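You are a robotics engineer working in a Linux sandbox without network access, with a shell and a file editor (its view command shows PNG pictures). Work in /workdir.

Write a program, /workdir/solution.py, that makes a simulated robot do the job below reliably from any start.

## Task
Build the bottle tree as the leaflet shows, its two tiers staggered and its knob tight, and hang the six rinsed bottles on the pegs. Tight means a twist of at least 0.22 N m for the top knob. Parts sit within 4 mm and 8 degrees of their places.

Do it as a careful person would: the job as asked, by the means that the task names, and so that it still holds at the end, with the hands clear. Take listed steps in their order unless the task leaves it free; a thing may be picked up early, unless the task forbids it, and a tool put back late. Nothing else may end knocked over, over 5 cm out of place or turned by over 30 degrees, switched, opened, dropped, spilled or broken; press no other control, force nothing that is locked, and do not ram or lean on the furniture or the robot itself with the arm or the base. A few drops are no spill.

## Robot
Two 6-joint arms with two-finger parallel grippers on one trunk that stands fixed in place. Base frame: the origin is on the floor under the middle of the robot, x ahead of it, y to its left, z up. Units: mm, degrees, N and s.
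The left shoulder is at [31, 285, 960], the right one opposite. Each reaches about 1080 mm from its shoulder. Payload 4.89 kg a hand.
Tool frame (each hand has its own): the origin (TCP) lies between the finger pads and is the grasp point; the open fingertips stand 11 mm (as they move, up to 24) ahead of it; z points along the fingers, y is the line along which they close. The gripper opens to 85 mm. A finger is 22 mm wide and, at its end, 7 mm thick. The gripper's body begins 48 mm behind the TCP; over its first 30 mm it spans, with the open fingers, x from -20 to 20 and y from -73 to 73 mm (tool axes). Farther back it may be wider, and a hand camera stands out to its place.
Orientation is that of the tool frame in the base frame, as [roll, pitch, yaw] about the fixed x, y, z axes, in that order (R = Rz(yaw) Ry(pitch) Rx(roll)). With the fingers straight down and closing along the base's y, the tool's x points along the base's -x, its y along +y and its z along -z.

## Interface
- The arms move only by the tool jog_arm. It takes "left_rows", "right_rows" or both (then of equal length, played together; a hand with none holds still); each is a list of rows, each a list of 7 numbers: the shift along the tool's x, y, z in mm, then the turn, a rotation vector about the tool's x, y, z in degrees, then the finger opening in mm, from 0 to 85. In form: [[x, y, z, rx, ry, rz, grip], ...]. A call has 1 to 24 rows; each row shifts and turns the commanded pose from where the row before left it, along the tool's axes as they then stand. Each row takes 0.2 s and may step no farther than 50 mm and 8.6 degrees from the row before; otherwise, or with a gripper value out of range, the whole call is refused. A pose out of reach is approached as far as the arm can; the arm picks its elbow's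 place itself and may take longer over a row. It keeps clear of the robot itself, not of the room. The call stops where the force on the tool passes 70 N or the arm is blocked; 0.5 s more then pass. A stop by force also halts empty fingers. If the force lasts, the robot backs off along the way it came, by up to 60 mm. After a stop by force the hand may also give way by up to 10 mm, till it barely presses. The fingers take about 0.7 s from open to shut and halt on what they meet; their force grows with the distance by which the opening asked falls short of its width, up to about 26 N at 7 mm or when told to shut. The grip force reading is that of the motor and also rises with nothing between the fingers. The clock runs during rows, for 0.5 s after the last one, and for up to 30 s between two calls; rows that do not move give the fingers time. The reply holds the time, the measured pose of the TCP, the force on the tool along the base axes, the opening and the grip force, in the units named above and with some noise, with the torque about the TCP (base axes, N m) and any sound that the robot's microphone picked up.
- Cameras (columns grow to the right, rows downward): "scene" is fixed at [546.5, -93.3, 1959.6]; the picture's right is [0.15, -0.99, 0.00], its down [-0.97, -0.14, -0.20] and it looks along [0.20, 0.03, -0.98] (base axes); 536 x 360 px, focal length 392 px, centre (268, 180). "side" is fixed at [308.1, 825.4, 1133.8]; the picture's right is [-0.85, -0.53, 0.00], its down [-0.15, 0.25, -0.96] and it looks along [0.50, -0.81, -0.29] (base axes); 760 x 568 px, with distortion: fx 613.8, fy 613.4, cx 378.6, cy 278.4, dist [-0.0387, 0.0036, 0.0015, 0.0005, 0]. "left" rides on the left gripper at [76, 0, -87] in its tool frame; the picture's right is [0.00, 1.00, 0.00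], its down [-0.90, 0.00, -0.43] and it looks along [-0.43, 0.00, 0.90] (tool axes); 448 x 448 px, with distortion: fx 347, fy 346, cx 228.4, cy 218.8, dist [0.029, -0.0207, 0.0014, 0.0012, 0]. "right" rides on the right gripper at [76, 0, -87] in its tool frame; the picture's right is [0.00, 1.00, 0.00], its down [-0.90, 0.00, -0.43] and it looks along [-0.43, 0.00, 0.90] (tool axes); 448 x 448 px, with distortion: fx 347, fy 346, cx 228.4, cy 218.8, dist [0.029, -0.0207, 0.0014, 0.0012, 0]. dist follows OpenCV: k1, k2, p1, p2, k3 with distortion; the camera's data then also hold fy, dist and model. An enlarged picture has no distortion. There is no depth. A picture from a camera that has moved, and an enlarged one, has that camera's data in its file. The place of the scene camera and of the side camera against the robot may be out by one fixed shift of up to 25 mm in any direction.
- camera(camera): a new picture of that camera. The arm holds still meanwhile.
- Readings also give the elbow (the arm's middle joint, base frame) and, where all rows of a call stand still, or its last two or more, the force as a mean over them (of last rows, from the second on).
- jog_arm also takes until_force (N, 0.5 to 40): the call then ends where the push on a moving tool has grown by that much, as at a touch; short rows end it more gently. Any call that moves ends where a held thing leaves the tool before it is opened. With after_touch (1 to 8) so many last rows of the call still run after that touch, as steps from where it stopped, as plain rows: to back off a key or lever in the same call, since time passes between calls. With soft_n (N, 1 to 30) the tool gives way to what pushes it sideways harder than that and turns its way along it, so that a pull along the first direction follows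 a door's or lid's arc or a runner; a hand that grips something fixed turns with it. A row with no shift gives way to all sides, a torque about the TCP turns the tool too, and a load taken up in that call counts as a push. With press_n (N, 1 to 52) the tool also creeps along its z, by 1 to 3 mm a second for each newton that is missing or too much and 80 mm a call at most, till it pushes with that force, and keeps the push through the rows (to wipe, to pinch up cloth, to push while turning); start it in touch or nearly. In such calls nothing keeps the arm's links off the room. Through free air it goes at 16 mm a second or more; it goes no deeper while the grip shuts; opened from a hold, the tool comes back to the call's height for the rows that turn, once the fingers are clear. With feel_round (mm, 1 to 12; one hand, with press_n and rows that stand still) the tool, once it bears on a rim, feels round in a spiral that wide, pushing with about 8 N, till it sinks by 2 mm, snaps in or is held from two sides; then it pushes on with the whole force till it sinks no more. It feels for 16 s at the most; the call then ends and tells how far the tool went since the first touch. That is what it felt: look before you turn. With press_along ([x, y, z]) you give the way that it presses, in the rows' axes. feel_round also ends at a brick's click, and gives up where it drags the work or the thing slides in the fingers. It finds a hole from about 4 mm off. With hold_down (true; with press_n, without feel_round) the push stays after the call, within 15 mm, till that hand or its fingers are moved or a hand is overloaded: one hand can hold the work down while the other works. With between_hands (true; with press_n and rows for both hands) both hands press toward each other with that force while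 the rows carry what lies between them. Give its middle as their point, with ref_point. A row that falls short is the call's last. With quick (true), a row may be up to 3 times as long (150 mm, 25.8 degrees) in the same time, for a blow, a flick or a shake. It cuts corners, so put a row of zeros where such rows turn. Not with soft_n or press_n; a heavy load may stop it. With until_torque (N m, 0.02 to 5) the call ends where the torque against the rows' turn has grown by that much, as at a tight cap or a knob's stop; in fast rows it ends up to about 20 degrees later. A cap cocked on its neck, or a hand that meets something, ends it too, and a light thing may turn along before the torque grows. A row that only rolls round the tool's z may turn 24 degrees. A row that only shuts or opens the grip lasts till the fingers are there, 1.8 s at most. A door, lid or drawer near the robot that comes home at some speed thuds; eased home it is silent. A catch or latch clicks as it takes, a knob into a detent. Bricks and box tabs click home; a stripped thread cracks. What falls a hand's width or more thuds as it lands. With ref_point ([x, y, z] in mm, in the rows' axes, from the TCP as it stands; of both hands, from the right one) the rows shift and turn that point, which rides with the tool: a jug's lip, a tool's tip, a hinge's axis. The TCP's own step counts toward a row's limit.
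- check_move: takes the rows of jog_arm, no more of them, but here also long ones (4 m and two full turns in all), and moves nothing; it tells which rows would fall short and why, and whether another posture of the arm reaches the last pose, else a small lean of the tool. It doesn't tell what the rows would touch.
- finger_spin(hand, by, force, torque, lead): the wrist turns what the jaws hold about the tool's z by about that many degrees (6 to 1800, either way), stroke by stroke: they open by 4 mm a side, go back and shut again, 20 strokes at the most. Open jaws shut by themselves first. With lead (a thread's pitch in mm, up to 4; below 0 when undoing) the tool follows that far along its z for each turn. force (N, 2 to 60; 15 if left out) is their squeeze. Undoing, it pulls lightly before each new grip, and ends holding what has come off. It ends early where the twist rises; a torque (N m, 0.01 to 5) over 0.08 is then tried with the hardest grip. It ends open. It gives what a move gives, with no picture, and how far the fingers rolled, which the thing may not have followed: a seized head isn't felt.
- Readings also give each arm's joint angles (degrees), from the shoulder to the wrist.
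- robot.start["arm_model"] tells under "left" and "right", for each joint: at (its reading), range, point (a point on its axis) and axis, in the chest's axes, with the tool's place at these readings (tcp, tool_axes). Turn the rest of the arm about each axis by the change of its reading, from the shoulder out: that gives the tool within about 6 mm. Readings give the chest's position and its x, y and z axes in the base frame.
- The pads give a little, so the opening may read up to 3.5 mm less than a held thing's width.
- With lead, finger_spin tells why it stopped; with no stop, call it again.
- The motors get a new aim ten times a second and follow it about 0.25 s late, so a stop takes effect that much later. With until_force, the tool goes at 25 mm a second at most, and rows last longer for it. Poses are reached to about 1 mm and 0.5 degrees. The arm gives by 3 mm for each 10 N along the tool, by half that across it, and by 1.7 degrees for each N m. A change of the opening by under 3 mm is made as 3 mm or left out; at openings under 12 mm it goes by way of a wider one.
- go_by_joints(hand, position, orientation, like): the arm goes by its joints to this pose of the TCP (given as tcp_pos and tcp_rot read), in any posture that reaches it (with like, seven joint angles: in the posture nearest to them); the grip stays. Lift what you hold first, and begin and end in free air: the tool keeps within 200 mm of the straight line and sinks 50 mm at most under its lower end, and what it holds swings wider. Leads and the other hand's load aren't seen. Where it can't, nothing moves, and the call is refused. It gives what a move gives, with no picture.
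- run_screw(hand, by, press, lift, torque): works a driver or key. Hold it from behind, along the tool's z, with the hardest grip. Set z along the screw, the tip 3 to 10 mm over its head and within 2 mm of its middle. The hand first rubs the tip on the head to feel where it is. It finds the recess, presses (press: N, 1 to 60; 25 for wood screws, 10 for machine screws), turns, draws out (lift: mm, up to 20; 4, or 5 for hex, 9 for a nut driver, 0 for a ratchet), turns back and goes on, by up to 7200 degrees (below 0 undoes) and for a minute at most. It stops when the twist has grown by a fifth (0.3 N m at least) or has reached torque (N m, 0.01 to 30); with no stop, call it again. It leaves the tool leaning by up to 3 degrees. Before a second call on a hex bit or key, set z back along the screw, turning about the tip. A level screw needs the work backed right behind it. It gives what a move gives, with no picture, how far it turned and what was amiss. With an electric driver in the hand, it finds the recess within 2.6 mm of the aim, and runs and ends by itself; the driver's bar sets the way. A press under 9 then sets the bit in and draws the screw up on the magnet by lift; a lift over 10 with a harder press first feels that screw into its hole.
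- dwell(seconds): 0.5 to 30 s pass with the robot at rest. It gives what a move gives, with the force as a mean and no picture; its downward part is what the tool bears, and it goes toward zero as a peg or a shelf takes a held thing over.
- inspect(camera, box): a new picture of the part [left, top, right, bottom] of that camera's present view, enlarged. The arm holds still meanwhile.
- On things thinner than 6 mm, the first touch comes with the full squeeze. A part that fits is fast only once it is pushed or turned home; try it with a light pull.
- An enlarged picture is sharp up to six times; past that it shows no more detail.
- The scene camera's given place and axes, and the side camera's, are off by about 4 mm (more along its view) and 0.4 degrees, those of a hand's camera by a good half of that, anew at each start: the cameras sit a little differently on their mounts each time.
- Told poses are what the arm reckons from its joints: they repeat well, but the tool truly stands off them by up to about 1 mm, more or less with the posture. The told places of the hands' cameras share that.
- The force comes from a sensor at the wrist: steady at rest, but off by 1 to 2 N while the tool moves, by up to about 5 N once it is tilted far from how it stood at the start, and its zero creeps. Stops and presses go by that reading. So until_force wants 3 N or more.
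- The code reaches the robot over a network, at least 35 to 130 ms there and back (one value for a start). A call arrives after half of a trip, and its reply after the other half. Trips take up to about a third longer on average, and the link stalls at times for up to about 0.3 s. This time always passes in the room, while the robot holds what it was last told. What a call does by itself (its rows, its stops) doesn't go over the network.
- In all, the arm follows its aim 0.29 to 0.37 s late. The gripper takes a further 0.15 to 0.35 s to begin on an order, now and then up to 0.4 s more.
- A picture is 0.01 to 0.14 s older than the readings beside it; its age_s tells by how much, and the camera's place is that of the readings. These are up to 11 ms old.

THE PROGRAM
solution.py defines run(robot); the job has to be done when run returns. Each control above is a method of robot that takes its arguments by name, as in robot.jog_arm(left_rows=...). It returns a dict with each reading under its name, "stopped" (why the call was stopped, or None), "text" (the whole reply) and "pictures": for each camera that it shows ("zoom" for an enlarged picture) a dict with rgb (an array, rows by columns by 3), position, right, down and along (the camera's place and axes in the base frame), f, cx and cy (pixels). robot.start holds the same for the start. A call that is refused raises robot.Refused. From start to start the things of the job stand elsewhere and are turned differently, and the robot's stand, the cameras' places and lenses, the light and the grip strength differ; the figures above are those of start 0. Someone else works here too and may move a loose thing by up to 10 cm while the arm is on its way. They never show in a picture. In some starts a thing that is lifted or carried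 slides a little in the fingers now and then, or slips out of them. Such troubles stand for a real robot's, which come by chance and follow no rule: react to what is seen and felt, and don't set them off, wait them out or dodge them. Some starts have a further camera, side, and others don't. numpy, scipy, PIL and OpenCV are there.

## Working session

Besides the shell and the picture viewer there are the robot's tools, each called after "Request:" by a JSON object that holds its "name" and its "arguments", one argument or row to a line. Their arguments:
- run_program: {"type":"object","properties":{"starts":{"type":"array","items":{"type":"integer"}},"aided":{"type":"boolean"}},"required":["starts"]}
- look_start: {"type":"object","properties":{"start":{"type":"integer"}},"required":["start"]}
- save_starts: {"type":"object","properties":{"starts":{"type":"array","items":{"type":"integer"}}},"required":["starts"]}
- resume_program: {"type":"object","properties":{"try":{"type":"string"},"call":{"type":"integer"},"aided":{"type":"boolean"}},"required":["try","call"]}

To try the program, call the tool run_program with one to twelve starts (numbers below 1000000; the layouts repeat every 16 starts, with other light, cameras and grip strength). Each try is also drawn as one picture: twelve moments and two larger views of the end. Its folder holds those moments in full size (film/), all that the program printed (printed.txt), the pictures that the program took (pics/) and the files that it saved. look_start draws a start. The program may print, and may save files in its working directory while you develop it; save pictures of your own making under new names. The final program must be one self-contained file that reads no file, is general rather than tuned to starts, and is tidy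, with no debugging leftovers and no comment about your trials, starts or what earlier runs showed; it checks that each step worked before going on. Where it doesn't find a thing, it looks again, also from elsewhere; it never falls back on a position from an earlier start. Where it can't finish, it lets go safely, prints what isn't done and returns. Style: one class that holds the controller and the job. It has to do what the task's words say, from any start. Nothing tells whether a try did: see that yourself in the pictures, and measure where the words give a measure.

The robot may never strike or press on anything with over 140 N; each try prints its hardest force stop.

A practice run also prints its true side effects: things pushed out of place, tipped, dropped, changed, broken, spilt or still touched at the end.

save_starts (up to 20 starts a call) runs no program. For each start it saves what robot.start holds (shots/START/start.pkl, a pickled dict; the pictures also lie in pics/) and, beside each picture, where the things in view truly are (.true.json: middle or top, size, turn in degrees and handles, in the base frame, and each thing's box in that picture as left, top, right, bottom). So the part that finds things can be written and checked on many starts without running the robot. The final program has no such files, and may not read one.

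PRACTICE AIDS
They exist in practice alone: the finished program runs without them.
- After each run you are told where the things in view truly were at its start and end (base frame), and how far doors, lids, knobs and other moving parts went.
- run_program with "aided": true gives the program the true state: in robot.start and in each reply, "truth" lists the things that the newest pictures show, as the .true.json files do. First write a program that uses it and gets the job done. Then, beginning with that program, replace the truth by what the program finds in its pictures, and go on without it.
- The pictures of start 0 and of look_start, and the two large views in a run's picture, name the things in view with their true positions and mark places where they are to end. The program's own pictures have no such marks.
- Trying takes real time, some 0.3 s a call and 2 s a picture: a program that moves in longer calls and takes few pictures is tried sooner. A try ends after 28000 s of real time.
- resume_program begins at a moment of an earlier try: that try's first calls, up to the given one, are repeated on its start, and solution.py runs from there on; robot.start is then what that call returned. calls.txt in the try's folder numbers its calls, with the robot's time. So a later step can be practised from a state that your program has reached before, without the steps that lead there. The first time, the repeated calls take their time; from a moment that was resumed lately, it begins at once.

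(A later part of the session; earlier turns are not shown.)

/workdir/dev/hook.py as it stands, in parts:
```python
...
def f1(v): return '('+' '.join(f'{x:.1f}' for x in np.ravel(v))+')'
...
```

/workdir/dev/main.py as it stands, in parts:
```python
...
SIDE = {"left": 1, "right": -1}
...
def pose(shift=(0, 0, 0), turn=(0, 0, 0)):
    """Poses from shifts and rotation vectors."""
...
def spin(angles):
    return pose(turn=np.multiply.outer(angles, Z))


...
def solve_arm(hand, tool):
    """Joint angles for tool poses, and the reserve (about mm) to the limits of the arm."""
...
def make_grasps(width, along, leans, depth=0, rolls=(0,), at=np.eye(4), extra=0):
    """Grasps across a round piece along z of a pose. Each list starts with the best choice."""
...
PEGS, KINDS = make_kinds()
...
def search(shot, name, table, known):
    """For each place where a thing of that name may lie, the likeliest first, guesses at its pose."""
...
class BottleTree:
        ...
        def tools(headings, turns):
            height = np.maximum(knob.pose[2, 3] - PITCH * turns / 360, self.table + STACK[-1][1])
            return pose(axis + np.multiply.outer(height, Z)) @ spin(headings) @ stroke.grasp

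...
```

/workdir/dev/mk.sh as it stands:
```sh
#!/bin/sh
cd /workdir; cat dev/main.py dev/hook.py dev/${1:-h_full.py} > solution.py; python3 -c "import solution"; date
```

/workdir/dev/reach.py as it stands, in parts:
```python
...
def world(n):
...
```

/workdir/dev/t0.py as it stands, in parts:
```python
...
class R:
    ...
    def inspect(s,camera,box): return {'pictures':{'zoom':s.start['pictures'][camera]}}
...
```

View /workdir/runs/018_start49/film.png

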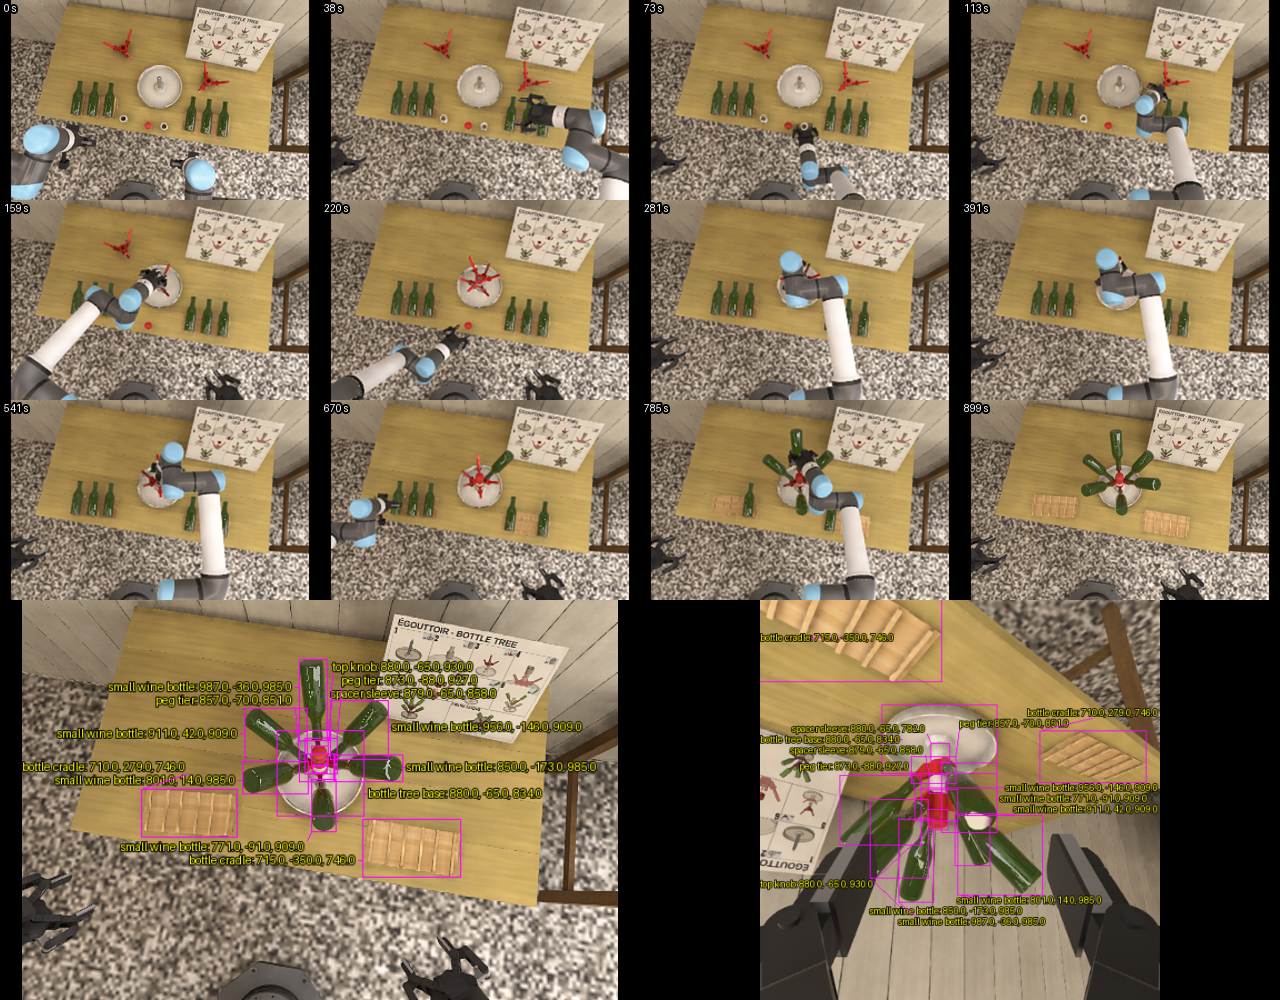

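```bash
cd /workdir/dev && export OMP_NUM_THREADS=1; export PYTHONPATH=.:$PYTHONPATH; cat > /tmp/r.py <<'E'
from reach import *
import main
rng=np.random.default_rng(0)
collar=pose((50,0,34),38*Y)
def mk(gr):
    t,g,w,c=map(np.array,zip(*gr)); return Record(tools=t,grips=g,widths=w,costs=c)
G0=KINDS['tier'].grasps
G1=mk(make_grasps(13,(68,),(0,15,-15,30,-30,45,-45,60,-60,75,-75,90,-90),depth=-12,rolls=range(-90,91,15),at=collar))
def one(n):
    s=world(n); out=[]
    for t in [t for t in s.loose if t.name=='tier']:
        p0=t.pose; c=[0,0]; N=60
        for k in range(N):
            a=k*360/N*7; r=rng.uniform(50,100); t.pose=pose(r*spin(a)[:3,0])@p0
            for i,G in enumerate((G0,G1)):
                take=t.pose@t.kind.turns@G.tools[:,None]
                c[i]+=not any((solve_arm(h,take)[1]>1).any() for h in SIDE)
        t.pose=p0; out.append((f1(p0[:2,3]),c[0]/N,c[1]/N))
    return out
if __name__=='__main__':
    with mp.Pool(2) as p:
        R=p.map(one,range(16))
    for r in R: print([(a,round(b,2),round(c,2)) for a,b,c in r])
    print(np.mean([[x[1:] for x in r] for r in R],axis=0))
E
python3 /tmp/r.py; cd ../runs; grep -H "no longer\|disagree" 01[2358]*/printed.txt; cd ../dev; ./mk.sh
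```

```text
[('(1050.6 244.7)', 0.0, 0.0), ('(975.8 -319.2)', 0.0, 0.0)]
[('(1069.8 182.2)', 0.05, 0.0), ('(950.2 -330.0)', 0.0, 0.0)]
[('(999.6 227.5)', 0.0, 0.0), ('(968.1 -345.1)', 0.0, 0.0)]
[('(990.5 246.1)', 0.0, 0.0), ('(953.6 -297.1)', 0.0, 0.0)]
[('(1015.2 282.6)', 0.0, 0.0), ('(944.8 -284.0)', 0.0, 0.0)]
[('(968.4 292.0)', 0.0, 0.0), ('(974.1 -253.4)', 0.0, 0.0)]
[('(1053.6 217.2)', 0.0, 0.0), ('(941.2 -354.0)', 0.0, 0.0)]
[('(1077.2 222.8)', 0.0, 0.0), ('(935.0 -296.0)', 0.0, 0.0)]
[('(1055.0 245.7)', 0.0, 0.0), ('(1013.0 -325.3)', 0.0, 0.0)]
[('(1034.5 231.8)', 0.0, 0.0), ('(937.0 -374.8)', 0.0, 0.0)]
[('(1110.4 200.9)', 0.25, 0.12), ('(935.0 -271.0)', 0.0, 0.0)]
[('(1027.7 250.8)', 0.0, 0.0), ('(935.0 -321.0)', 0.0, 0.0)]
[('(1005.9 355.8)', 0.0, 0.0), ('(974.0 -203.2)', 0.0, 0.0)]
[('(952.0 382.2)', 0.0, 0.0), ('(935.0 -221.0)', 0.0, 0.0)]
[('(1018.2 309.7)', 0.0, 0.0), ('(950.0 -240.1)', 0.0, 0.0)]
[('(1009.1 232.3)', 0.0, 0.0), ('(946.5 -346.2)', 0.0, 0.0)]
[[0.01875    0.00729167]
 [0.         0.        ]]
012_start33/printed.txt:sleeve: the sleeve is no longer where it was
012_start35/printed.txt:tier: the tier is no longer where it was
012_start37/printed.txt:sleeve: the sleeve is no longer where it was
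012_start38/printed.txt:tier: the tier is no longer where it was
013_start41/printed.txt:sleeve: the sleeve is no longer where it was
013_start42/printed.txt:sleeve: the sleeve is no longer where it was
013_start42/printed.txt:bottle: the bottle is no longer where it was
013_start42/printed.txt:bottle: the bottle is no longer where it was
013_start42/printed.txt:bottle: the bottle is no longer where it was
013_start42/printed.txt:bottle: the bottle is no longer where it was
013_start42/printed.txt:bottle: the bottle is no longer where it was
018_start48/printed.txt:The views of the base disagree, so it is measured again.
018_start57/printed.txt:tier: the tier is no longer where it was
018_start58/printed.txt:tier: the tier is no longer where it was
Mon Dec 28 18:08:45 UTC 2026
```

Request:
{"name": "run_program", "arguments": {
  "starts": [49],
  "aided": true
}}

```text
start 49: the program ran to its end; ended at 757 s after 505 calls; force stops 0; side effects: none; picture: runs/019_start49/film.png
truly, at the start (base frame, mm): bottle tree base middle [880.0, -64.0, 834.0], turned -82.0 degrees; spacer sleeve middle [666.0, 99.0, 760.0], turned -128.0 degrees; peg tier middle [1067.0, 206.0, 789.0], turned 97.0 degrees; small wine bottle middle [739.0, 371.0, 773.0], turned -84.0 degrees; small wine bottle middle [748.0, 283.0, 773.0], turned -84.0 degrees; small wine bottle middle [756.0, 196.0, 773.0], turned -84.0 degrees; spacer sleeve middle [661.0, -125.0, 760.0], turned 110.0 degrees; peg tier middle [949.0, -353.0, 789.0], turned -93.0 degrees; small wine bottle middle [753.0, -260.0, 773.0], turned -90.0 degrees; small wine bottle middle [753.0, -348.0, 773.0], turned -90.0 degrees; small wine bottle middle [753.0, -436.0, 773.0], turned -90.0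 degrees; top knob middle [653.0, -39.0, 756.0], turned 10.0 degrees; bottle cradle middle [715.0, -350.0, 746.0], turned -90.0 degrees; bottle cradle middle [710.0, 278.0, 746.0], turned -84.0 degrees
truly, at the end (base frame, mm): bottle tree base middle [880.0, -64.0, 834.0], turned -83.0 degrees; spacer sleeve middle [880.0, -64.0, 858.0], turned -152.0 degrees; peg tier middle [899.0, -51.0, 927.0], turned 34.0 degrees; small wine bottle middle [866.0, 46.0, 909.0], turned 138.0 degrees; small wine bottle middle [972.0, -2.0, 985.0], turned 98.0 degrees; small wine bottle middle [779.0, -16.0, 985.0], turned -63.0 degrees; spacer sleeve middle [880.0, -65.0, 782.0], turned 118.0 degrees; peg tier middle [902.0, -73.0, 851.0], turned -23.0 degrees; small wine bottle middle [791.0, -132.0, 909.0], turned -37.0 degrees; small wine bottle middle [983.0, -107.0, 909.0], turned 85.0 degrees; small wine bottle middle [888.0, -175.0, 985.0], turned 36.0 degrees; top knob middle [880.0, -64.0, 930.0], turned -43.0 degrees; bottle cradle middle [710.0, 279.0, 746.0], turned -85.0 degrees; bottle cradle middle [715.0, -350.0, 746.0], turned -90.0 degrees
The sleeve is on.
The tier is on.
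The sleeve is on.
tier: the tier is no longer where it was
The tier is on.
The knob is tight.
Bottle 1 hangs.
Bottle 2 hangs.
Bottle 3 hangs.
Bottle 4 hangs.
Bottle 5 hangs.
Bottle 6 hangs.
The bottle tree is built and holds the six bottles.
real 1870 cpu 32
```

```bash
cd /workdir/runs/018_start49; sed -n 186,400p calls.txt | awk '{printf "%s:%s:%s ", $1,$2,substr($4,1,3)}'; echo; ls film; grep -n "tighten" ../019_start49/moves.txt | tail -28 | cut -c1-230
```

```text
186:240.6:jog 187:241.9:jog 188:246.8:jog 189:246.9:ins 190:247.0:ins 191:247.2:ins 192:251.9:jog 193:252.9:jog 194:253.9:jog 195:255.8:jog 196:256.9:dwe 197:258.3:jog 198:264.0:jog 199:265.7:jog 200:266.8:dwe 201:268.6:jog 202:270.7:jog 203:271.7:jog 204:272.8:dwe 205:275.0:jog 206:280.6:jog 207:282.5:jog 208:283.6:dwe 209:286.3:jog 210:288.6:jog 211:289.6:jog 212:290.7:dwe 213:292.1:jog 214:297.6:jog 215:299.4:jog 216:300.5:dwe 217:302.7:jog 218:304.9:jog 219:305.8:jog 220:306.9:dwe 221:308.3:jog 222:314.2:jog 223:316.2:jog 224:317.3:dwe 225:319.1:jog 226:321.3:jog 227:322.2:jog 228:323.3:dwe 229:324.9:jog 230:331.9:jog 231:333.8:jog 232:334.9:dwe 233:337.2:jog 234:338.3:dwe 235:340.5:jog 236:341.4:jog 237:342.6:dwe 238:344.3:jog 239:345.9:jog 240:347.0:dwe 241:347.9:jog 242:349.1:dwe 243:350.0:jog 244:351.1:dwe 245:352.1:jog 246:353.2:dwe 247:354.2:jog 248:355.3:dwe 249:356.2:jog 250:357.4:dwe 251:358.3:jog 252:359.4:dwe 253:360.4:jog 254:361.5:dwe 255:366.9:jog 256:368.1:dwe 257:371.2:jog 258:372.3:dwe 259:374.4:jog 260:375.4:jog 261:376.5:dwe 262:378.0:jog 263:379.0:jog 264:380.1:dwe 265:385.7:jog 266:387.4:jog 267:388.6:dwe 268:391.2:jog 269:393.3:jog 270:394.3:jog 271:395.2:jog 272:396.4:dwe 273:397.9:jog 274:402.5:jog 275:403.5:jog 276:404.6:dwe 277:405.5:jog 278:406.7:dwe 279:407.6:jog 280:408.7:dwe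 281:410.0:jog 282:411.1:dwe 283:412.1:jog 284:413.2:dwe 285:414.1:jog 286:415.2:dwe 287:421.0:jog 288:422.1:dwe 289:423.9:jog 290:426.0:jog 291:427.0:jog 292:428.1:dwe 293:429.4:jog 294:435.0:jog 295:436.9:jog 296:438.1:dwe 297:439.8:jog 298:442.0:jog 299:442.9:jog 300:444.0:dwe 301:445.6:jog 302:451.1:jog 303:452.9:jog 304:454.0:dwe 305:455.8:jog 306:457.9:jog 307:459.0:dwe 308:460.4:jog 309:465.9:jog 310:467.7:jog 311:468.8:dwe 312:470.6:jog 313:472.8:jog 314:473.8:jog 315:474.9:dwe 316:476.5:jog 317:482.0:jog 318:483.8:jog 319:484.9:dwe 320:486.7:jog 321:488.9:jog 322:490.0:dwe 323:491.5:jog 324:497.1:jog 325:498.9:jog 326:500.0:dwe 327:501.9:jog 328:504.1:jog 329:505.1:jog 330:506.2:dwe 331:508.2:jog 332:513.7:jog 333:515.6:jog 334:516.8:dwe 335:518.7:jog 336:520.9:jog 337:521.9:jog 338:523.0:dwe 339:524.3:jog 340:529.9:jog 341:531.8:jog 342:532.9:dwe 343:535.5:jog 344:537.7:jog 345:538.6:jog 346:539.8:dwe 347:541.1:jog 348:546.6:jog 349:548.4:jog 350:549.5:dwe 351:551.3:jog 352:553.4:jog 353:554.4:jog 354:555.5:dwe 355:557.0:jog 356:562.6:jog 357:564.5:jog 358:565.6:dwe 359:567.8:jog 360:570.1:jog 361:571.0:jog 362:572.1:dwe 363:573.7:jog 364:579.2:jog 365:581.0:jog 366:582.1:dwe 367:583.9:jog 368:586.0:jog 369:587.0:jog 370:588.1:dwe 371:589.7:jog 372:595.3:jog 373:597.1:jog 374:598.2:dwe 375:600.0:jog 376:601.1:dwe 377:603.2:jog 378:604.2:jog 379:605.3:dwe 380:607.0:jog 381:608.0:jog 382:609.1:dwe 383:610.0:jog 384:611.2:dwe 385:612.1:jog 386:613.2:dwe 387:614.2:jog 388:615.3:dwe 389:616.3:jog 390:617.4:dwe 391:619.2:jog 392:620.3:dwe 393:621.2:jog 394:622.8:jog 395:627.2:jog 396:627.4:ins 397:627.5:ins 398:627.6:ins 399:627.9:ins 400:628.0:ins 
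00_0s.png
01_38s.png
02_73s.png
03_113s.png
04_159s.png
05_220s.png
06_281s.png
07_391s.png
08_541s.png
09_670s.png
10_785s.png
11_899s.png
260:309 475.6 r swing<tighten<fasten 5 (879.6 -63.9 944.4) F (-1.4 0.3 0.7) M [-0.01, -0.04, 0.05] g 40.0   [('base', -83.0), ('knob', 127.0)]
261:310 476.7 r twist<tighten<fasten<run 0 (879.6 -63.9 944.4) F (-0.7 0.1 0.7) M [0.01, 0.03, 0.01] g 40.0   [('base', -83.0), ('knob', 127.0)]
262:311 478.0 r grip<tighten<fasten 1 (879.6 -63.9 944.4) F (-0.2 0.0 0.7) M [0.01, 0.0, 0.01] g 54.1   [('base', -83.0), ('knob', 127.0)]
263:312 480.2 r swing<tighten<fasten 7 (879.9 -65.1 944.8) F (-0.5 -0.1 -0.3) M [0.01, -0.09, -0.02] g 54.1   [('base', -83.0), ('knob', 127.0)]
264:313 481.3 r twist<tighten<fasten<run 0 (879.8 -65.0 944.7) F (-0.6 0.1 -0.1) M [-0.02, -0.08, -0.02] g 54.1   [('base', -83.0), ('knob', 127.0)]
265:314 482.6 r grip<tighten<fasten 1 (880.1 -65.1 944.9) F (0.5 0.1 0.2) M [-0.01, -0.14, -0.03] g 40.0   [('base', -83.0), ('knob', 127.0)]
266:315 488.2 r swing<tighten<fasten 24 (879.0 -63.8 944.7) F (-4.4 0.6 0.6) M [-0.01, -0.03, 0.03] g 40.0   [('base', -83.0), ('knob', 8.0)]
267:316 489.9 r swing<tighten<fasten 5 (879.3 -63.5 944.6) F (-1.0 2.7 0.2) M [0.0, -0.04, 0.12] g 40.0   [('base', -83.0), ('knob', -17.0)]
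268:317 491.1 r twist<tighten<fasten<run 0 (879.3 -63.5 944.6) F (0.1 2.9 0.3) M [0.04, 0.03, 0.07] g 40.0   [('base', -83.0), ('knob', -18.0)]
269:318 492.6 r grip<tighten<fasten 1 (879.6 -64.5 944.6) F (0.2 0.4 0.0) M [-0.05, 0.04, -0.01] g 54.1   [('base', -83.0), ('knob', -18.0)]
270:319 494.8 r swing<tighten<fasten 7 (879.8 -64.4 943.5) F (-0.8 -0.2 -0.5) M [0.05, -0.12, -0.03] g 54.1   [('base', -83.0), ('knob', -18.0)]
271:320 495.9 r twist<tighten<fasten<run 0 (879.8 -64.5 943.4) F (-0.9 0.0 -0.5) M [0.01, -0.14, -0.03] g 54.1   [('base', -83.0), ('knob', -18.0)]
272:321 497.2 r grip<tighten<fasten 1 (879.8 -64.5 943.5) F (-0.4 0.0 -0.1) M [0.02, -0.1, -0.03] g 39.5   [('base', -83.0), ('knob', -18.0)]
273:322 499.2 r swing<tighten<fasten 24 (879.9 -64.5 943.4) F (-0.9 0.1 0.2) M [0.06, -0.09, -0.27] g 39.5  stopped in row 4 (right hand): the torque grew by the amount asked; the commanded pose is now the measured one [('base', -
274:323 500.1 r swing<tighten<fasten 1 (879.8 -64.5 943.4) F (0.7 -0.5 0.2) M [0.06, -0.08, 0.25] g 39.5   [('base', -83.0), ('knob', -34.0)]
275:324 501.3 r twist<tighten<fasten<run 0 (879.8 -64.5 943.4) F (0.9 -0.2 0.3) M [0.0, 0.09, 0.16] g 39.5   [('base', -83.0), ('knob', -34.0)]
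276:325 503.1 r swing<tighten<fasten 1 (879.8 -64.6 943.5) F (-1.6 -1.3 0.1) M [-0.07, -0.07, 0.18] g 39.5   [('base', -83.0), ('knob', -34.0)]
277:326 504.2 r twist<tighten<fasten<run 0 (879.8 -64.6 943.5) F (-0.4 -0.9 -1.0) M [-0.03, -0.22, 0.1] g 39.5   [('base', -83.0), ('knob', -34.0)]
278:327 505.2 r swing<tighten<fasten 1 (879.8 -64.4 943.5) F (0.5 0.6 -2.4) M [-0.04, 0.05, 0.3] g 39.5   [('base', -83.0), ('knob', -36.0)]
279:328 506.3 r twist<tighten<fasten<run 0 (879.8 -64.4 943.5) F (1.3 1.1 -3.4) M [-0.01, 0.06, 0.25] g 39.5   [('base', -83.0), ('knob', -36.0)]
280:329 507.3 r swing<tighten<fasten 1 (879.8 -64.2 943.5) F (0.1 -0.5 -3.4) M [0.04, -0.02, 0.42] g 39.5   [('base', -83.0), ('knob', -40.0)]
281:330 508.4 r twist<tighten<fasten<run 0 (879.8 -64.2 943.5) F (-0.8 -0.6 -2.9) M [0.01, -0.17, 0.37] g 39.5   [('base', -83.0), ('knob', -40.0)]
282:331 509.3 r swing<tighten<fasten 1 (880.0 -64.0 943.5) F (-0.4 -0.4 -3.7) M [0.01, -0.13, 0.53] g 39.5   [('base', -83.0), ('knob', -43.0)]
283:332 510.4 r twist<tighten<fasten<run 0 (880.0 -64.0 943.5) F (-0.3 0.1 -3.5) M [-0.04, 0.0, 0.4] g 39.5   [('base', -83.0), ('knob', -43.0)]
284:333 513.1 r grip<tighten<fasten 1 (879.8 -64.2 942.5) F (-0.6 0.0 0.1) M [-0.01, -0.1, -0.04] g 54.1   [('base', -83.0), ('knob', -43.0)]
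285:334 514.2 r twist<tighten<fasten<run 0 (879.8 -64.1 942.8) F (-0.7 0.0 0.0) M [-0.01, -0.1, -0.03] g 54.1   [('base', -83.0), ('knob', -43.0)]
286:335 515.2 r grip<release<tighten 1 (879.8 -64.1 942.8) F (-0.6 -0.2 0.0) M [0.01, -0.09, -0.03] g 54.1   [('base', -83.0), ('knob', -43.0)]
287:336 516.7 r line<release<tighten 4 (874.2 -74.6 1003.9) F (-0.7 0.0 -0.7) M [0.0, -0.11, -0.05] g 54.1   [('base', -83.0), ('knob', -43.0)]
```

```bash
cd /workdir/runs/018_start49; python3 - <<'E'
import cv2, numpy as np, glob
fs=['05_220s','06_281s','07_391s','08_541s','09_670s']
ims=[cv2.imread(f'film/{f}.png') for f in fs]; print(ims[0].shape)
h,w=ims[0].shape[:2]
c=[cv2.resize(i[int(h*.2):int(h*.65),int(w*.36):int(w*.68)],None,fx=2.4*536/w,fy=2.4*536/w,interpolation=cv2.INTER_CUBIC) for i in ims]
c.append(c[0]*0)
cv2.imwrite('/tmp/a.png',np.vstack([np.hstack(c[:3]),np.hstack(c[3:])]))
E
ls pics | grep png | sed -n 95,135p | tr '\n' ' '
```

```text
(400, 640, 3)
444_zoom.png 445_zoom.png 446_zoom.png 447_zoom.png 448_zoom.png 449_zoom.png 450_zoom.png 452_zoom.png 460_zoom.png 461_zoom.png 462_zoom.png 472_zoom.png 473_zoom.png 474_zoom.png 475_zoom.png 478_zoom.png 488_zoom.png 489_zoom.png 490_zoom.png 499_zoom.png 500_zoom.png 502_zoom.png 503_zoom.png 505_zoom.png 515_zoom.png 516_zoom.png 517_zoom.png 520_zoom.png 521_zoom.png 522_zoom.png 534_zoom.png 535_zoom.png 536_zoom.png 537_zoom.png 540_zoom.png 550_zoom.png 551_zoom.png 552_zoom.png 554_zoom.png 555_zoom.png 556_zoom.png 
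```

View /tmp/a.png

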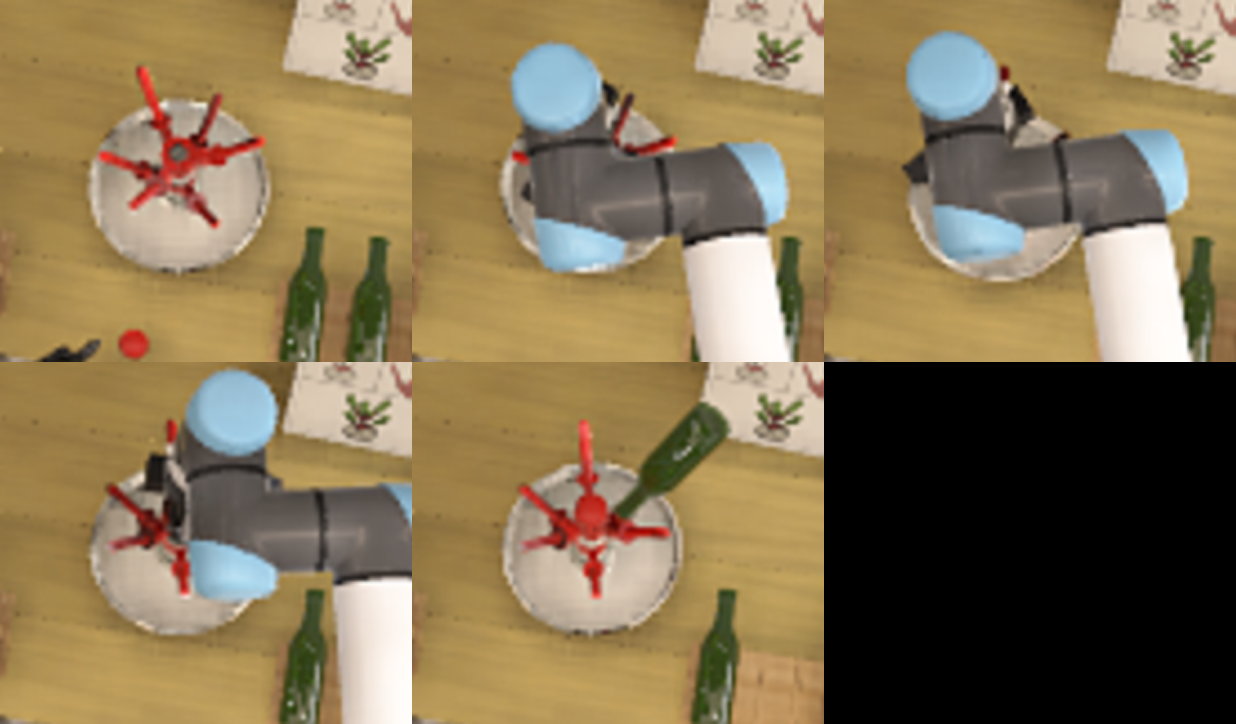

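```bash
cd /workdir && cat > solution.py <<'E'
def run(robot):
    s=robot.start
    print(s['text'][:1500])
    r=robot.dwell(seconds=0.5); print({k:v for k,v in r.items() if k.startswith('right')})
    for c in ('left','scene'):
        r=robot.camera(camera=c)
    print([(t['name'],t['centre'],t['yaw'],t['tilt']) for t in r['truth'] if 'wine' not in t['name']])
    robot.inspect(camera='left',box=[130,130,330,330])
E
```

```text
(no output)
```

Request:
{"name": "resume_program", "arguments": {
  "try": "018_start49",
  "call": 231,
  "aided": true
}}

```text
start 49: the program ran to its end; ended at 335 s after 4 calls; force stops 0; side effects: tree knob is still touched; picture: runs/020_start49/film.png
truly, at the start (base frame, mm): bottle tree base middle [880.0, -64.0, 834.0], turned -82.0 degrees; spacer sleeve middle [666.0, 99.0, 760.0], turned -128.0 degrees; peg tier middle [1067.0, 206.0, 789.0], turned 97.0 degrees; small wine bottle middle [739.0, 371.0, 773.0], turned -84.0 degrees; small wine bottle middle [748.0, 283.0, 773.0], turned -84.0 degrees; small wine bottle middle [756.0, 196.0, 773.0], turned -84.0 degrees; spacer sleeve middle [661.0, -125.0, 760.0], turned 110.0 degrees; peg tier middle [949.0, -353.0, 789.0], turned -93.0 degrees; small wine bottle middle [753.0, -260.0, 773.0], turned -90.0 degrees; small wine bottle middle [753.0, -348.0, 773.0], turned -90.0 degrees; small wine bottle middle [753.0, -436.0, 773.0], turned -90.0 degrees; top knob middle [653.0, -39.0, 756.0], turned 10.0 degrees; bottle cradle middle [715.0, -350.0, 746.0], turned -90.0 degrees; bottle cradle middle [710.0, 278.0, 746.0], turned -84.0 degrees
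truly, at the end (base frame, mm): bottle tree base middle [891.0, -66.0, 836.0], turned -105.0 degrees; spacer sleeve middle [890.0, -66.0, 860.0], turned -173.0 degrees; peg tier middle [912.0, -61.0, 929.0], turned 14.0 degrees; small wine bottle middle [739.0, 371.0, 773.0], turned -84.0 degrees; small wine bottle middle [748.0, 283.0, 773.0], turned -84.0 degrees; small wine bottle middle [756.0, 196.0, 773.0], turned -84.0 degrees; spacer sleeve middle [891.0, -65.0, 784.0], turned 96.0 degrees; peg tier middle [907.0, -83.0, 853.0], turned -45.0 degrees; small wine bottle middle [753.0, -260.0, 773.0], turned -90.0 degrees; small wine bottle middle [753.0, -348.0, 773.0], turned -90.0 degrees; small wine bottle middle [753.0, -436.0, 773.0], turned -90.0 degrees; top knob middle [889.0, -67.0, 939.0], turned 114.0 degrees; bottle cradle middle [715.0, -350.0, 746.0], turned -90.0 degrees; bottle cradle middle [710.0, 278.0, 746.0], turned -84.0 degrees
clock: 333.8
left_tcp_pos: [481.3, 327.5, 1115.3]
left_tcp_rot: [-179.8, 41.4, 140.7]
left_wrist_force: [1.6, 0.2, -0.5]
left_moment: [-0.08, 0.08, -0.08]
left_opening: 54.1
left_grasp_force: 0.0
left_joint angles: [-28.5, -30.6, 0.0, 129.4, 117.1, 52.2, -61.5]
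left_elbow: [-127.0, 311.1, 1325.9]
right_tcp_pos: [884.9, -62.2, 951.9]
right_tcp_rot: [178.7, 10.6, 129.8]
right_wrist_force: [10.2, 7.8, 2.8]
right_moment: [0.1, -0.31, 0.12]
right_opening: 39.5
right_grasp_force: 30.1
right_joint angles: [17.4, 64.0, 0.0, 21.0, 90.3, 99.3, 67.1]
right_elbow: [421.9, -299.0, 1146.8]
right joints allow a turn about the tool's z of: [100.0, -240.0]
chest position: [0.2, 0.3, 959.9]
chest axes: [[1.0, 0.0, -0.0002], [0.0, 1.0, -0.0002], [0.0002, 0.0002, 1.0]]
{'right_tcp_pos': [884.7, -62.1, 951.9], 'right_tcp_rot': [178.8, 10.6, 129.7], 'right_wrist_force': [9.7, 7.7, 2.3], 'right_mean force': [9.94, 7.81, 2.44], 'right_moment': [0.13, -0.33, 0.13], 'right_opening': 39.5, 'right_grasp_force': 29.3, 'right_joint angles': [17.4, 64.0, 0.0, 21.0, 90.2, 99.3, 67.1], 'right_elbow': [422.0, -299.1, 1146.0]}
[('bottle tree base', [891.0, -66.0, 836.0], -105.0, 1), ('spacer sleeve', [890.0, -66.0, 860.0], -173.0, 1), ('peg tier', [912.0, -61.0, 929.0], 14.0, 1), ('spacer sleeve', [891.0, -65.0, 784.0], 96.0, 1), ('peg tier', [907.0, -83.0, 853.0], -45.0, 1), ('top knob', [889.0, -67.0, 939.0], 114.0, 1), ('bottle cradle', [715.0, -350.0, 746.0], -90.0, 0), ('bottle cradle', [710.0, 278.0, 746.0], -84.0, 0)]
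```

```bash
cd /workdir && cp dev/main.py solution.py
cd runs && python3 - <<'E'
import glob,re,numpy as np
for d in sorted(glob.glob('01[2359]*/moves.txt')):
    idle=None; F=[]; T=[]
    for l in open(d):
        if 'twist<tighten' in l:
            f=np.array(re.search(r'F \((.*?)\)',l).group(1).split(),float); g=float(re.search(r' g ([\d.]+)',l).group(1))
            if g>48: idle=f
            else: F.append(np.linalg.norm((f-idle)[:2]))
    if F: print(d.split('/')[0],len(F),np.round(sorted(F)[::-1][:5],1))
E
```

```text
Traceback (most recent call last):
  File "<stdin>", line 8, in <module>
TypeError: unsupported operand type(s) for -: 'float' and 'NoneType'
```

```bash
cd /workdir/runs && python3 - <<'E'
import glob,re,numpy as np
for d in sorted(glob.glob('01[2359]*/moves.txt')):
    idle=None; F=[]; T=[]
    for l in open(d):
        if '<tighten' in l:
            f=np.array(re.search(r'F \((.*?)\)',l).group(1).split(),float); g=float(re.search(r' g ([\d.]+)',l).group(1))
            if g>48: idle=f
            elif 'twist<' in l and idle is not None: F.append(np.linalg.norm((f-idle)[:2]))
    if F: print(d.split('/')[0],len(F),np.round(sorted(F)[::-1][:6],1))
E
```

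```text
012_start32 19 [7.2 6.6 4.5 4.3 4.1 3.8]
012_start33 74 [9.  7.7 6.3 6.  5.7 5.1]
012_start34 18 [7.3 6.8 5.7 5.4 5.  4.2]
012_start35 25 [6.5 6.3 5.9 4.3 4.2 4.1]
012_start36 27 [5.8 5.6 5.1 5.  4.9 4.7]
012_start37 31 [9.1 8.8 7.4 7.2 7.2 6.3]
012_start38 24 [10.2  7.8  7.6  4.9  4.9  4.7]
013_start39 20 [9.7 8.  7.7 7.4 7.3 7.2]
013_start40 23 [7.2 6.6 6.4 6.  5.7 5.4]
013_start42 26 [9.7 9.6 8.6 8.  8.  7.9]
013_start43 19 [11.5  8.3  5.6  5.5  5.   4.8]
013_start44 21 [6.9 6.9 6.7 5.5 4.9 4.9]
013_start45 16 [7.2 6.5 5.2 5.1 4.8 4.7]
013_start46 21 [8.5 8.2 6.9 6.6 6.5 6.1]
013_start47 15 [7.1 6.6 6.6 6.  5.7 5.4]
015_start4 49 [8.1 8.  7.6 7.3 6.3 6.2]
015_start41 18 [10.1  6.8  6.4  5.   4.1  3.8]
015_start42 20 [13.3 11.2 10.2  7.4  6.4  5.9]
015_start6 16 [10.2 10.1  9.9  8.8  8.7  8. ]
019_start49 20 [7.5 6.7 5.5 5.3 4.3 4. ]
```

```bash
cd /workdir/runs && python3 - <<'E'
import glob,re,numpy as np
for d in ['015_start42','015_start6','013_start43','019_start49']:
    print(d); idle=None; out=''; n=0
    for l in open(d+'/moves.txt'):
        if '<tighten' in l:
            f=np.array(re.search(r'F \((.*?)\)',l).group(1).split(),float); g=float(re.search(r' g ([\d.]+)',l).group(1))
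            p=np.array(re.search(r'\((.*?)\)',l).group(1).split(),float)
            if g>48:
                idle=f
                if out and n<12: print(out); n+=1
                out=''
            elif len(out)<130 and 'twist' not in l: out+=f'{l.split()[3][:2]}{l.split()[4]} ({p[0]:.1f},{p[1]:.1f}) F{np.round(f-idle).astype(int)} '
            last=l
    print(re.findall(r"\('base.*?\)",last))
E
grep -h "bottle tree base" /dev/null; grep "in_place knob\|track base" 015_start42/moves.txt 015_start6/moves.txt 013_start43/moves.txt | cut -c1-200
```

```text
015_start42
gr1 (866.3,-6.5) F[-11  -2   2] sw24 (867.0,-3.8) F[-14   3   2] sw4 (866.0,-3.2) F[-12   4   1] 
gr1 (867.2,-6.4) F[-6 -2  1] sw24 (871.6,-3.8) F[ 8  5 -2] sw3 (871.3,-3.8) F[ 7  7 -1] 
gr1 (871.5,-6.6) F[12  2  2] sw24 (867.4,-4.8) F[9 3 4] sw3 (867.5,-4.5) F[12  4  3] 
gr1 (868.8,-6.2) F[3 1 0] sw24 (868.2,-5.1) F[4 3 0] sw4 (868.2,-5.0) F[4 4 0] 
gr1 (868.9,-6.4) F[0 0 1] sw24 (867.9,-5.3) F[-1  0 -2] sw4 (867.9,-5.2) F[ 2  4 -1] 
gr1 (868.7,-6.9) F[4 0 1] sw24 (867.7,-5.1) F[0 1 1] sw4 (867.8,-4.9) F[6 4 1] 
gr1 (868.7,-7.5) F[4 1 0] sw24 (867.4,-5.1) F[-1  2 -2] sw3 (867.6,-4.7) F[-1  4  0] 
gr1 (868.7,-7.2) F[5 2 0] sw24 (867.6,-5.2) F[ 0  2 -1] sw3 (867.7,-5.0) F[ 2  4 -1] 
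gr1 (868.7,-5.6) F[1 0 0] sw24 (868.3,-5.8) F[ 4  2 -2] sw3 (868.3,-5.8) F[ 6  2 -2] 
gr1 (868.5,-6.6) F[3 1 1] sw24 (868.1,-5.5) F[4 3 1] sw3 (868.1,-5.4) F[2 2 1] 
gr1 (868.5,-6.9) F[3 1 1] sw24 (867.4,-5.5) F[-2  0 -1] sw4 (867.4,-5.2) F[ 2  4 -1] 
gr1 (868.4,-6.8) F[5 1 2] sw24 (867.3,-5.7) F[0 0 2] sw4 (867.5,-5.4) F[-4 -2  2] 
["('base', -98.0)"]
015_start6
gr1 (877.7,-66.1) F[-4 -2  1] sw24 (877.4,-62.4) F[-9  3  0] sw8 (877.8,-61.9) F[-9  5  1] 
gr1 (878.8,-65.0) F[0 0 0] sw24 (876.5,-62.4) F[-7  5  4] sw8 (878.8,-63.2) F[6 9 3] 
gr1 (879.6,-64.8) F[4 1 1] sw24 (879.9,-65.0) F[9 3 3] sw7 (879.9,-65.0) F[6 3 4] 
gr1 (879.6,-65.4) F[8 2 1] sw24 (879.3,-65.0) F[9 3 1] sw7 (879.3,-64.8) F[10  4  3] 
gr1 (879.4,-65.1) F[5 2 0] sw24 (879.5,-65.2) F[6 0 0] sw7 (879.4,-65.0) F[7 2 0] 
gr1 (879.3,-65.5) F[3 1 1] sw24 (878.8,-64.9) F[1 0 4] sw7 (879.0,-64.6) F[2 2 2] 
gr1 (879.5,-65.1) F[3 1 0] sw24 (879.3,-65.0) F[5 1 0] sw8 (879.3,-65.0) F[6 3 1] 
gr1 (879.1,-65.0) F[1 0 0] sw24 (879.4,-65.1) F[ 0  0 -2] sw8 (879.4,-65.2) F[-2  0 -3] 
gr1 (879.1,-64.8) F[1 0 0] sw24 (879.5,-65.1) F[3 3 0] sw8 (879.3,-65.4) F[6 2 0] 
gr1 (879.1,-65.1) F[3 0 0] sw24 (879.0,-65.0) F[ 6 -1  2] sw7 (878.9,-65.1) F[8 2 2] 
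gr1 (879.2,-65.5) F[-1  0  0] sw24 (878.6,-65.1) F[ 0  0 -3] sw7 (878.7,-65.0) F[-3  0 -5] 
gr1 (879.1,-64.8) F[0 0 0] sw24 (879.2,-65.1) F[4 2 4] sw8 (879.0,-65.2) F[4 3 4] 
["('base', -173.0)"]
013_start43
gr1 (901.0,-57.5) F[-8 -1  2] sw24 (901.6,-57.1) F[-10   1   2] sw4 (902.0,-57.3) F[-12  -1   2] 
gr1 (902.0,-58.4) F[-3  0  0] sw24 (902.5,-58.8) F[-6 -3  0] sw4 (902.7,-58.6) F[-8 -3  0] 
gr1 (902.9,-58.6) F[ 2 -1  2] sw24 (903.4,-59.0) F[ 1 -4  3] sw4 (903.2,-59.0) F[-1 -5  3] 
gr1 (903.1,-58.0) F[0 0 1] sw24 (903.5,-59.3) F[ 4 -1  0] sw4 (903.3,-59.6) F[ 3 -1  0] 
gr1 (902.9,-58.1) F[-2  0  1] sw24 (903.5,-59.1) F[ 1 -4  0] sw4 (903.3,-59.4) F[-3 -4  0] 
gr1 (903.0,-58.0) F[0 0 0] sw24 (903.7,-59.2) F[5 0 1] sw3 (903.5,-59.4) F[5 0 1] 
gr1 (902.8,-57.0) F[2 0 0] sw24 (904.2,-59.7) F[ 6 -3 -2] sw4 (903.8,-60.1) F[ 4 -2 -1] 
gr1 (902.8,-58.2) F[-3  0  1] sw24 (903.5,-59.0) F[-2 -1  0] sw4 (903.3,-59.2) F[-6 -2  0] 
gr1 (902.8,-57.6) F[0 0 1] sw24 (903.7,-59.4) F[ 1 -3  0] sw3 (903.5,-59.6) F[ 0 -2 -1] 
gr1 (902.9,-58.2) F[0 0 0] sw24 (903.3,-59.0) F[ 0 -2  0] sw4 (903.2,-59.2) F[ 0 -3  0] 
gr1 (902.9,-56.6) F[1 0 1] sw24 (904.4,-59.5) F[ 3 -2  0] sw4 (904.0,-60.0) F[ 3 -3  0] 
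gr1 (903.0,-58.0) F[-4 -1  0] sw24 (903.2,-58.9) F[-1 -2  0] sw4 (903.1,-59.1) F[-2 -2 -1] 
["('base', -78.0)"]
019_start49
gr1 (879.8,-65.0) F[0 0 0] sw24 (879.0,-63.5) F[-4  0  0] sw5 (879.3,-63.1) F[-5  1  0] 
gr1 (880.3,-64.4) F[-1  0  0] sw24 (879.5,-63.6) F[0 2 0] sw5 (879.6,-63.3) F[-1  4  0] 
gr1 (880.4,-65.7) F[2 0 1] sw24 (878.5,-63.5) F[0 2 1] sw6 (879.0,-62.7) F[0 5 0] 
gr1 (880.1,-64.7) F[-1  0  0] sw24 (879.5,-63.9) F[-1  2  0] sw5 (879.6,-63.7) F[-2  3  0] 
gr1 (880.3,-65.8) F[2 0 1] sw24 (878.6,-63.3) F[-4  0  0] sw6 (879.2,-62.7) F[0 2 0] 
gr1 (880.3,-64.6) F[1 0 3] sw24 (879.4,-63.6) F[1 1 4] sw5 (879.5,-63.5) F[6 5 1] 
gr1 (880.1,-65.9) F[3 0 0] sw24 (878.6,-63.2) F[-1  2  0] sw5 (879.0,-62.7) F[-1  3  1] 
gr1 (880.1,-65.1) F[3 0 0] sw24 (879.2,-63.8) F[0 1 0] sw6 (879.5,-63.5) F[0 3 0] 
gr1 (880.1,-65.6) F[2 0 0] sw24 (879.0,-63.5) F[-3  2  3] sw6 (879.3,-63.0) F[0 2 2] 
gr1 (880.1,-64.9) F[2 0 0] sw24 (879.3,-63.8) F[-1  2  0] sw6 (879.6,-63.4) F[-1  3  0] 
gr1 (880.2,-64.4) F[4 1 0] sw24 (879.7,-63.9) F[5 1 2] sw6 (879.9,-63.9) F[4 2 2] 
gr1 (880.2,-64.9) F[2 0 2] sw24 (879.1,-63.9) F[5 3 1] sw5 (879.3,-63.6) F[6 4 1] 
["('base', -83.0)"]
015_start42/moves.txt:  fit25 in_place knob seen 107 sup 0.94 at (866.5 -4.9 923.6) moved (-2.4 -0.4 -1.5 0.7 -0.4 0.0) err (0.5 1.1 1.1)
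015_start42/moves.txt:  fit26 track base seen 1224 sup 0.91 at (868.3 -5.3 741.5) moved (-0.3 0.8 -0.5 0.0 0.1 -6.9) err (-0.7 0.7 1.5) yaw -0.2
015_start42/moves.txt:  fit27 in_place knob seen 99 sup 0.94 at (868.4 -5.2 914.5) moved (-0.4 -0.4 -1.0 0.2 0.2 -0.2) err (-0.6 0.8 1.0)
015_start6/moves.txt:  fit37 in_place knob seen 110 sup 0.96 at (877.8 -64.9 923.7) moved (-1.2 -0.9 -1.2 -0.1 -0.0 -0.3) err (-0.2 0.1 1.2)
015_start6/moves.txt:  fit38 track base seen 1218 sup 0.94 at (878.6 -64.6 741.8) moved (-0.6 0.2 -0.1 -0.0 -0.0 -2.7) err (-0.4 0.4 1.8) yaw -0.3
015_start6/moves.txt:  fit39 in_place knob seen 87 sup 0.99 at (879.1 -64.6 915.0) moved (0.1 0.0 -0.8 -0.2 0.7 -0.2) err (0.1 0.4 1.5)
013_start43/moves.txt:  fit72 in_place knob seen 108 sup 0.97 at (901.2 -58.0 925.5) moved (-1.6 -0.6 0.2 0.2 -0.3 0.2) err (0.2 -0.0 3.0)
013_start43/moves.txt:  fit73 track base seen 1244 sup 0.95 at (902.8 -59.0 742.1) moved (0.2 -0.8 -0.1 -0.0 -0.0 0.3) err (0.8 0.0 2.1) yaw 0.1
013_start43/moves.txt:  fit74 in_place knob seen 89 sup 0.92 at (902.6 -59.1 916.5) moved (-0.0 -0.4 0.3 0.7 0.2 0.1) err (0.6 -0.1 3.0)
```

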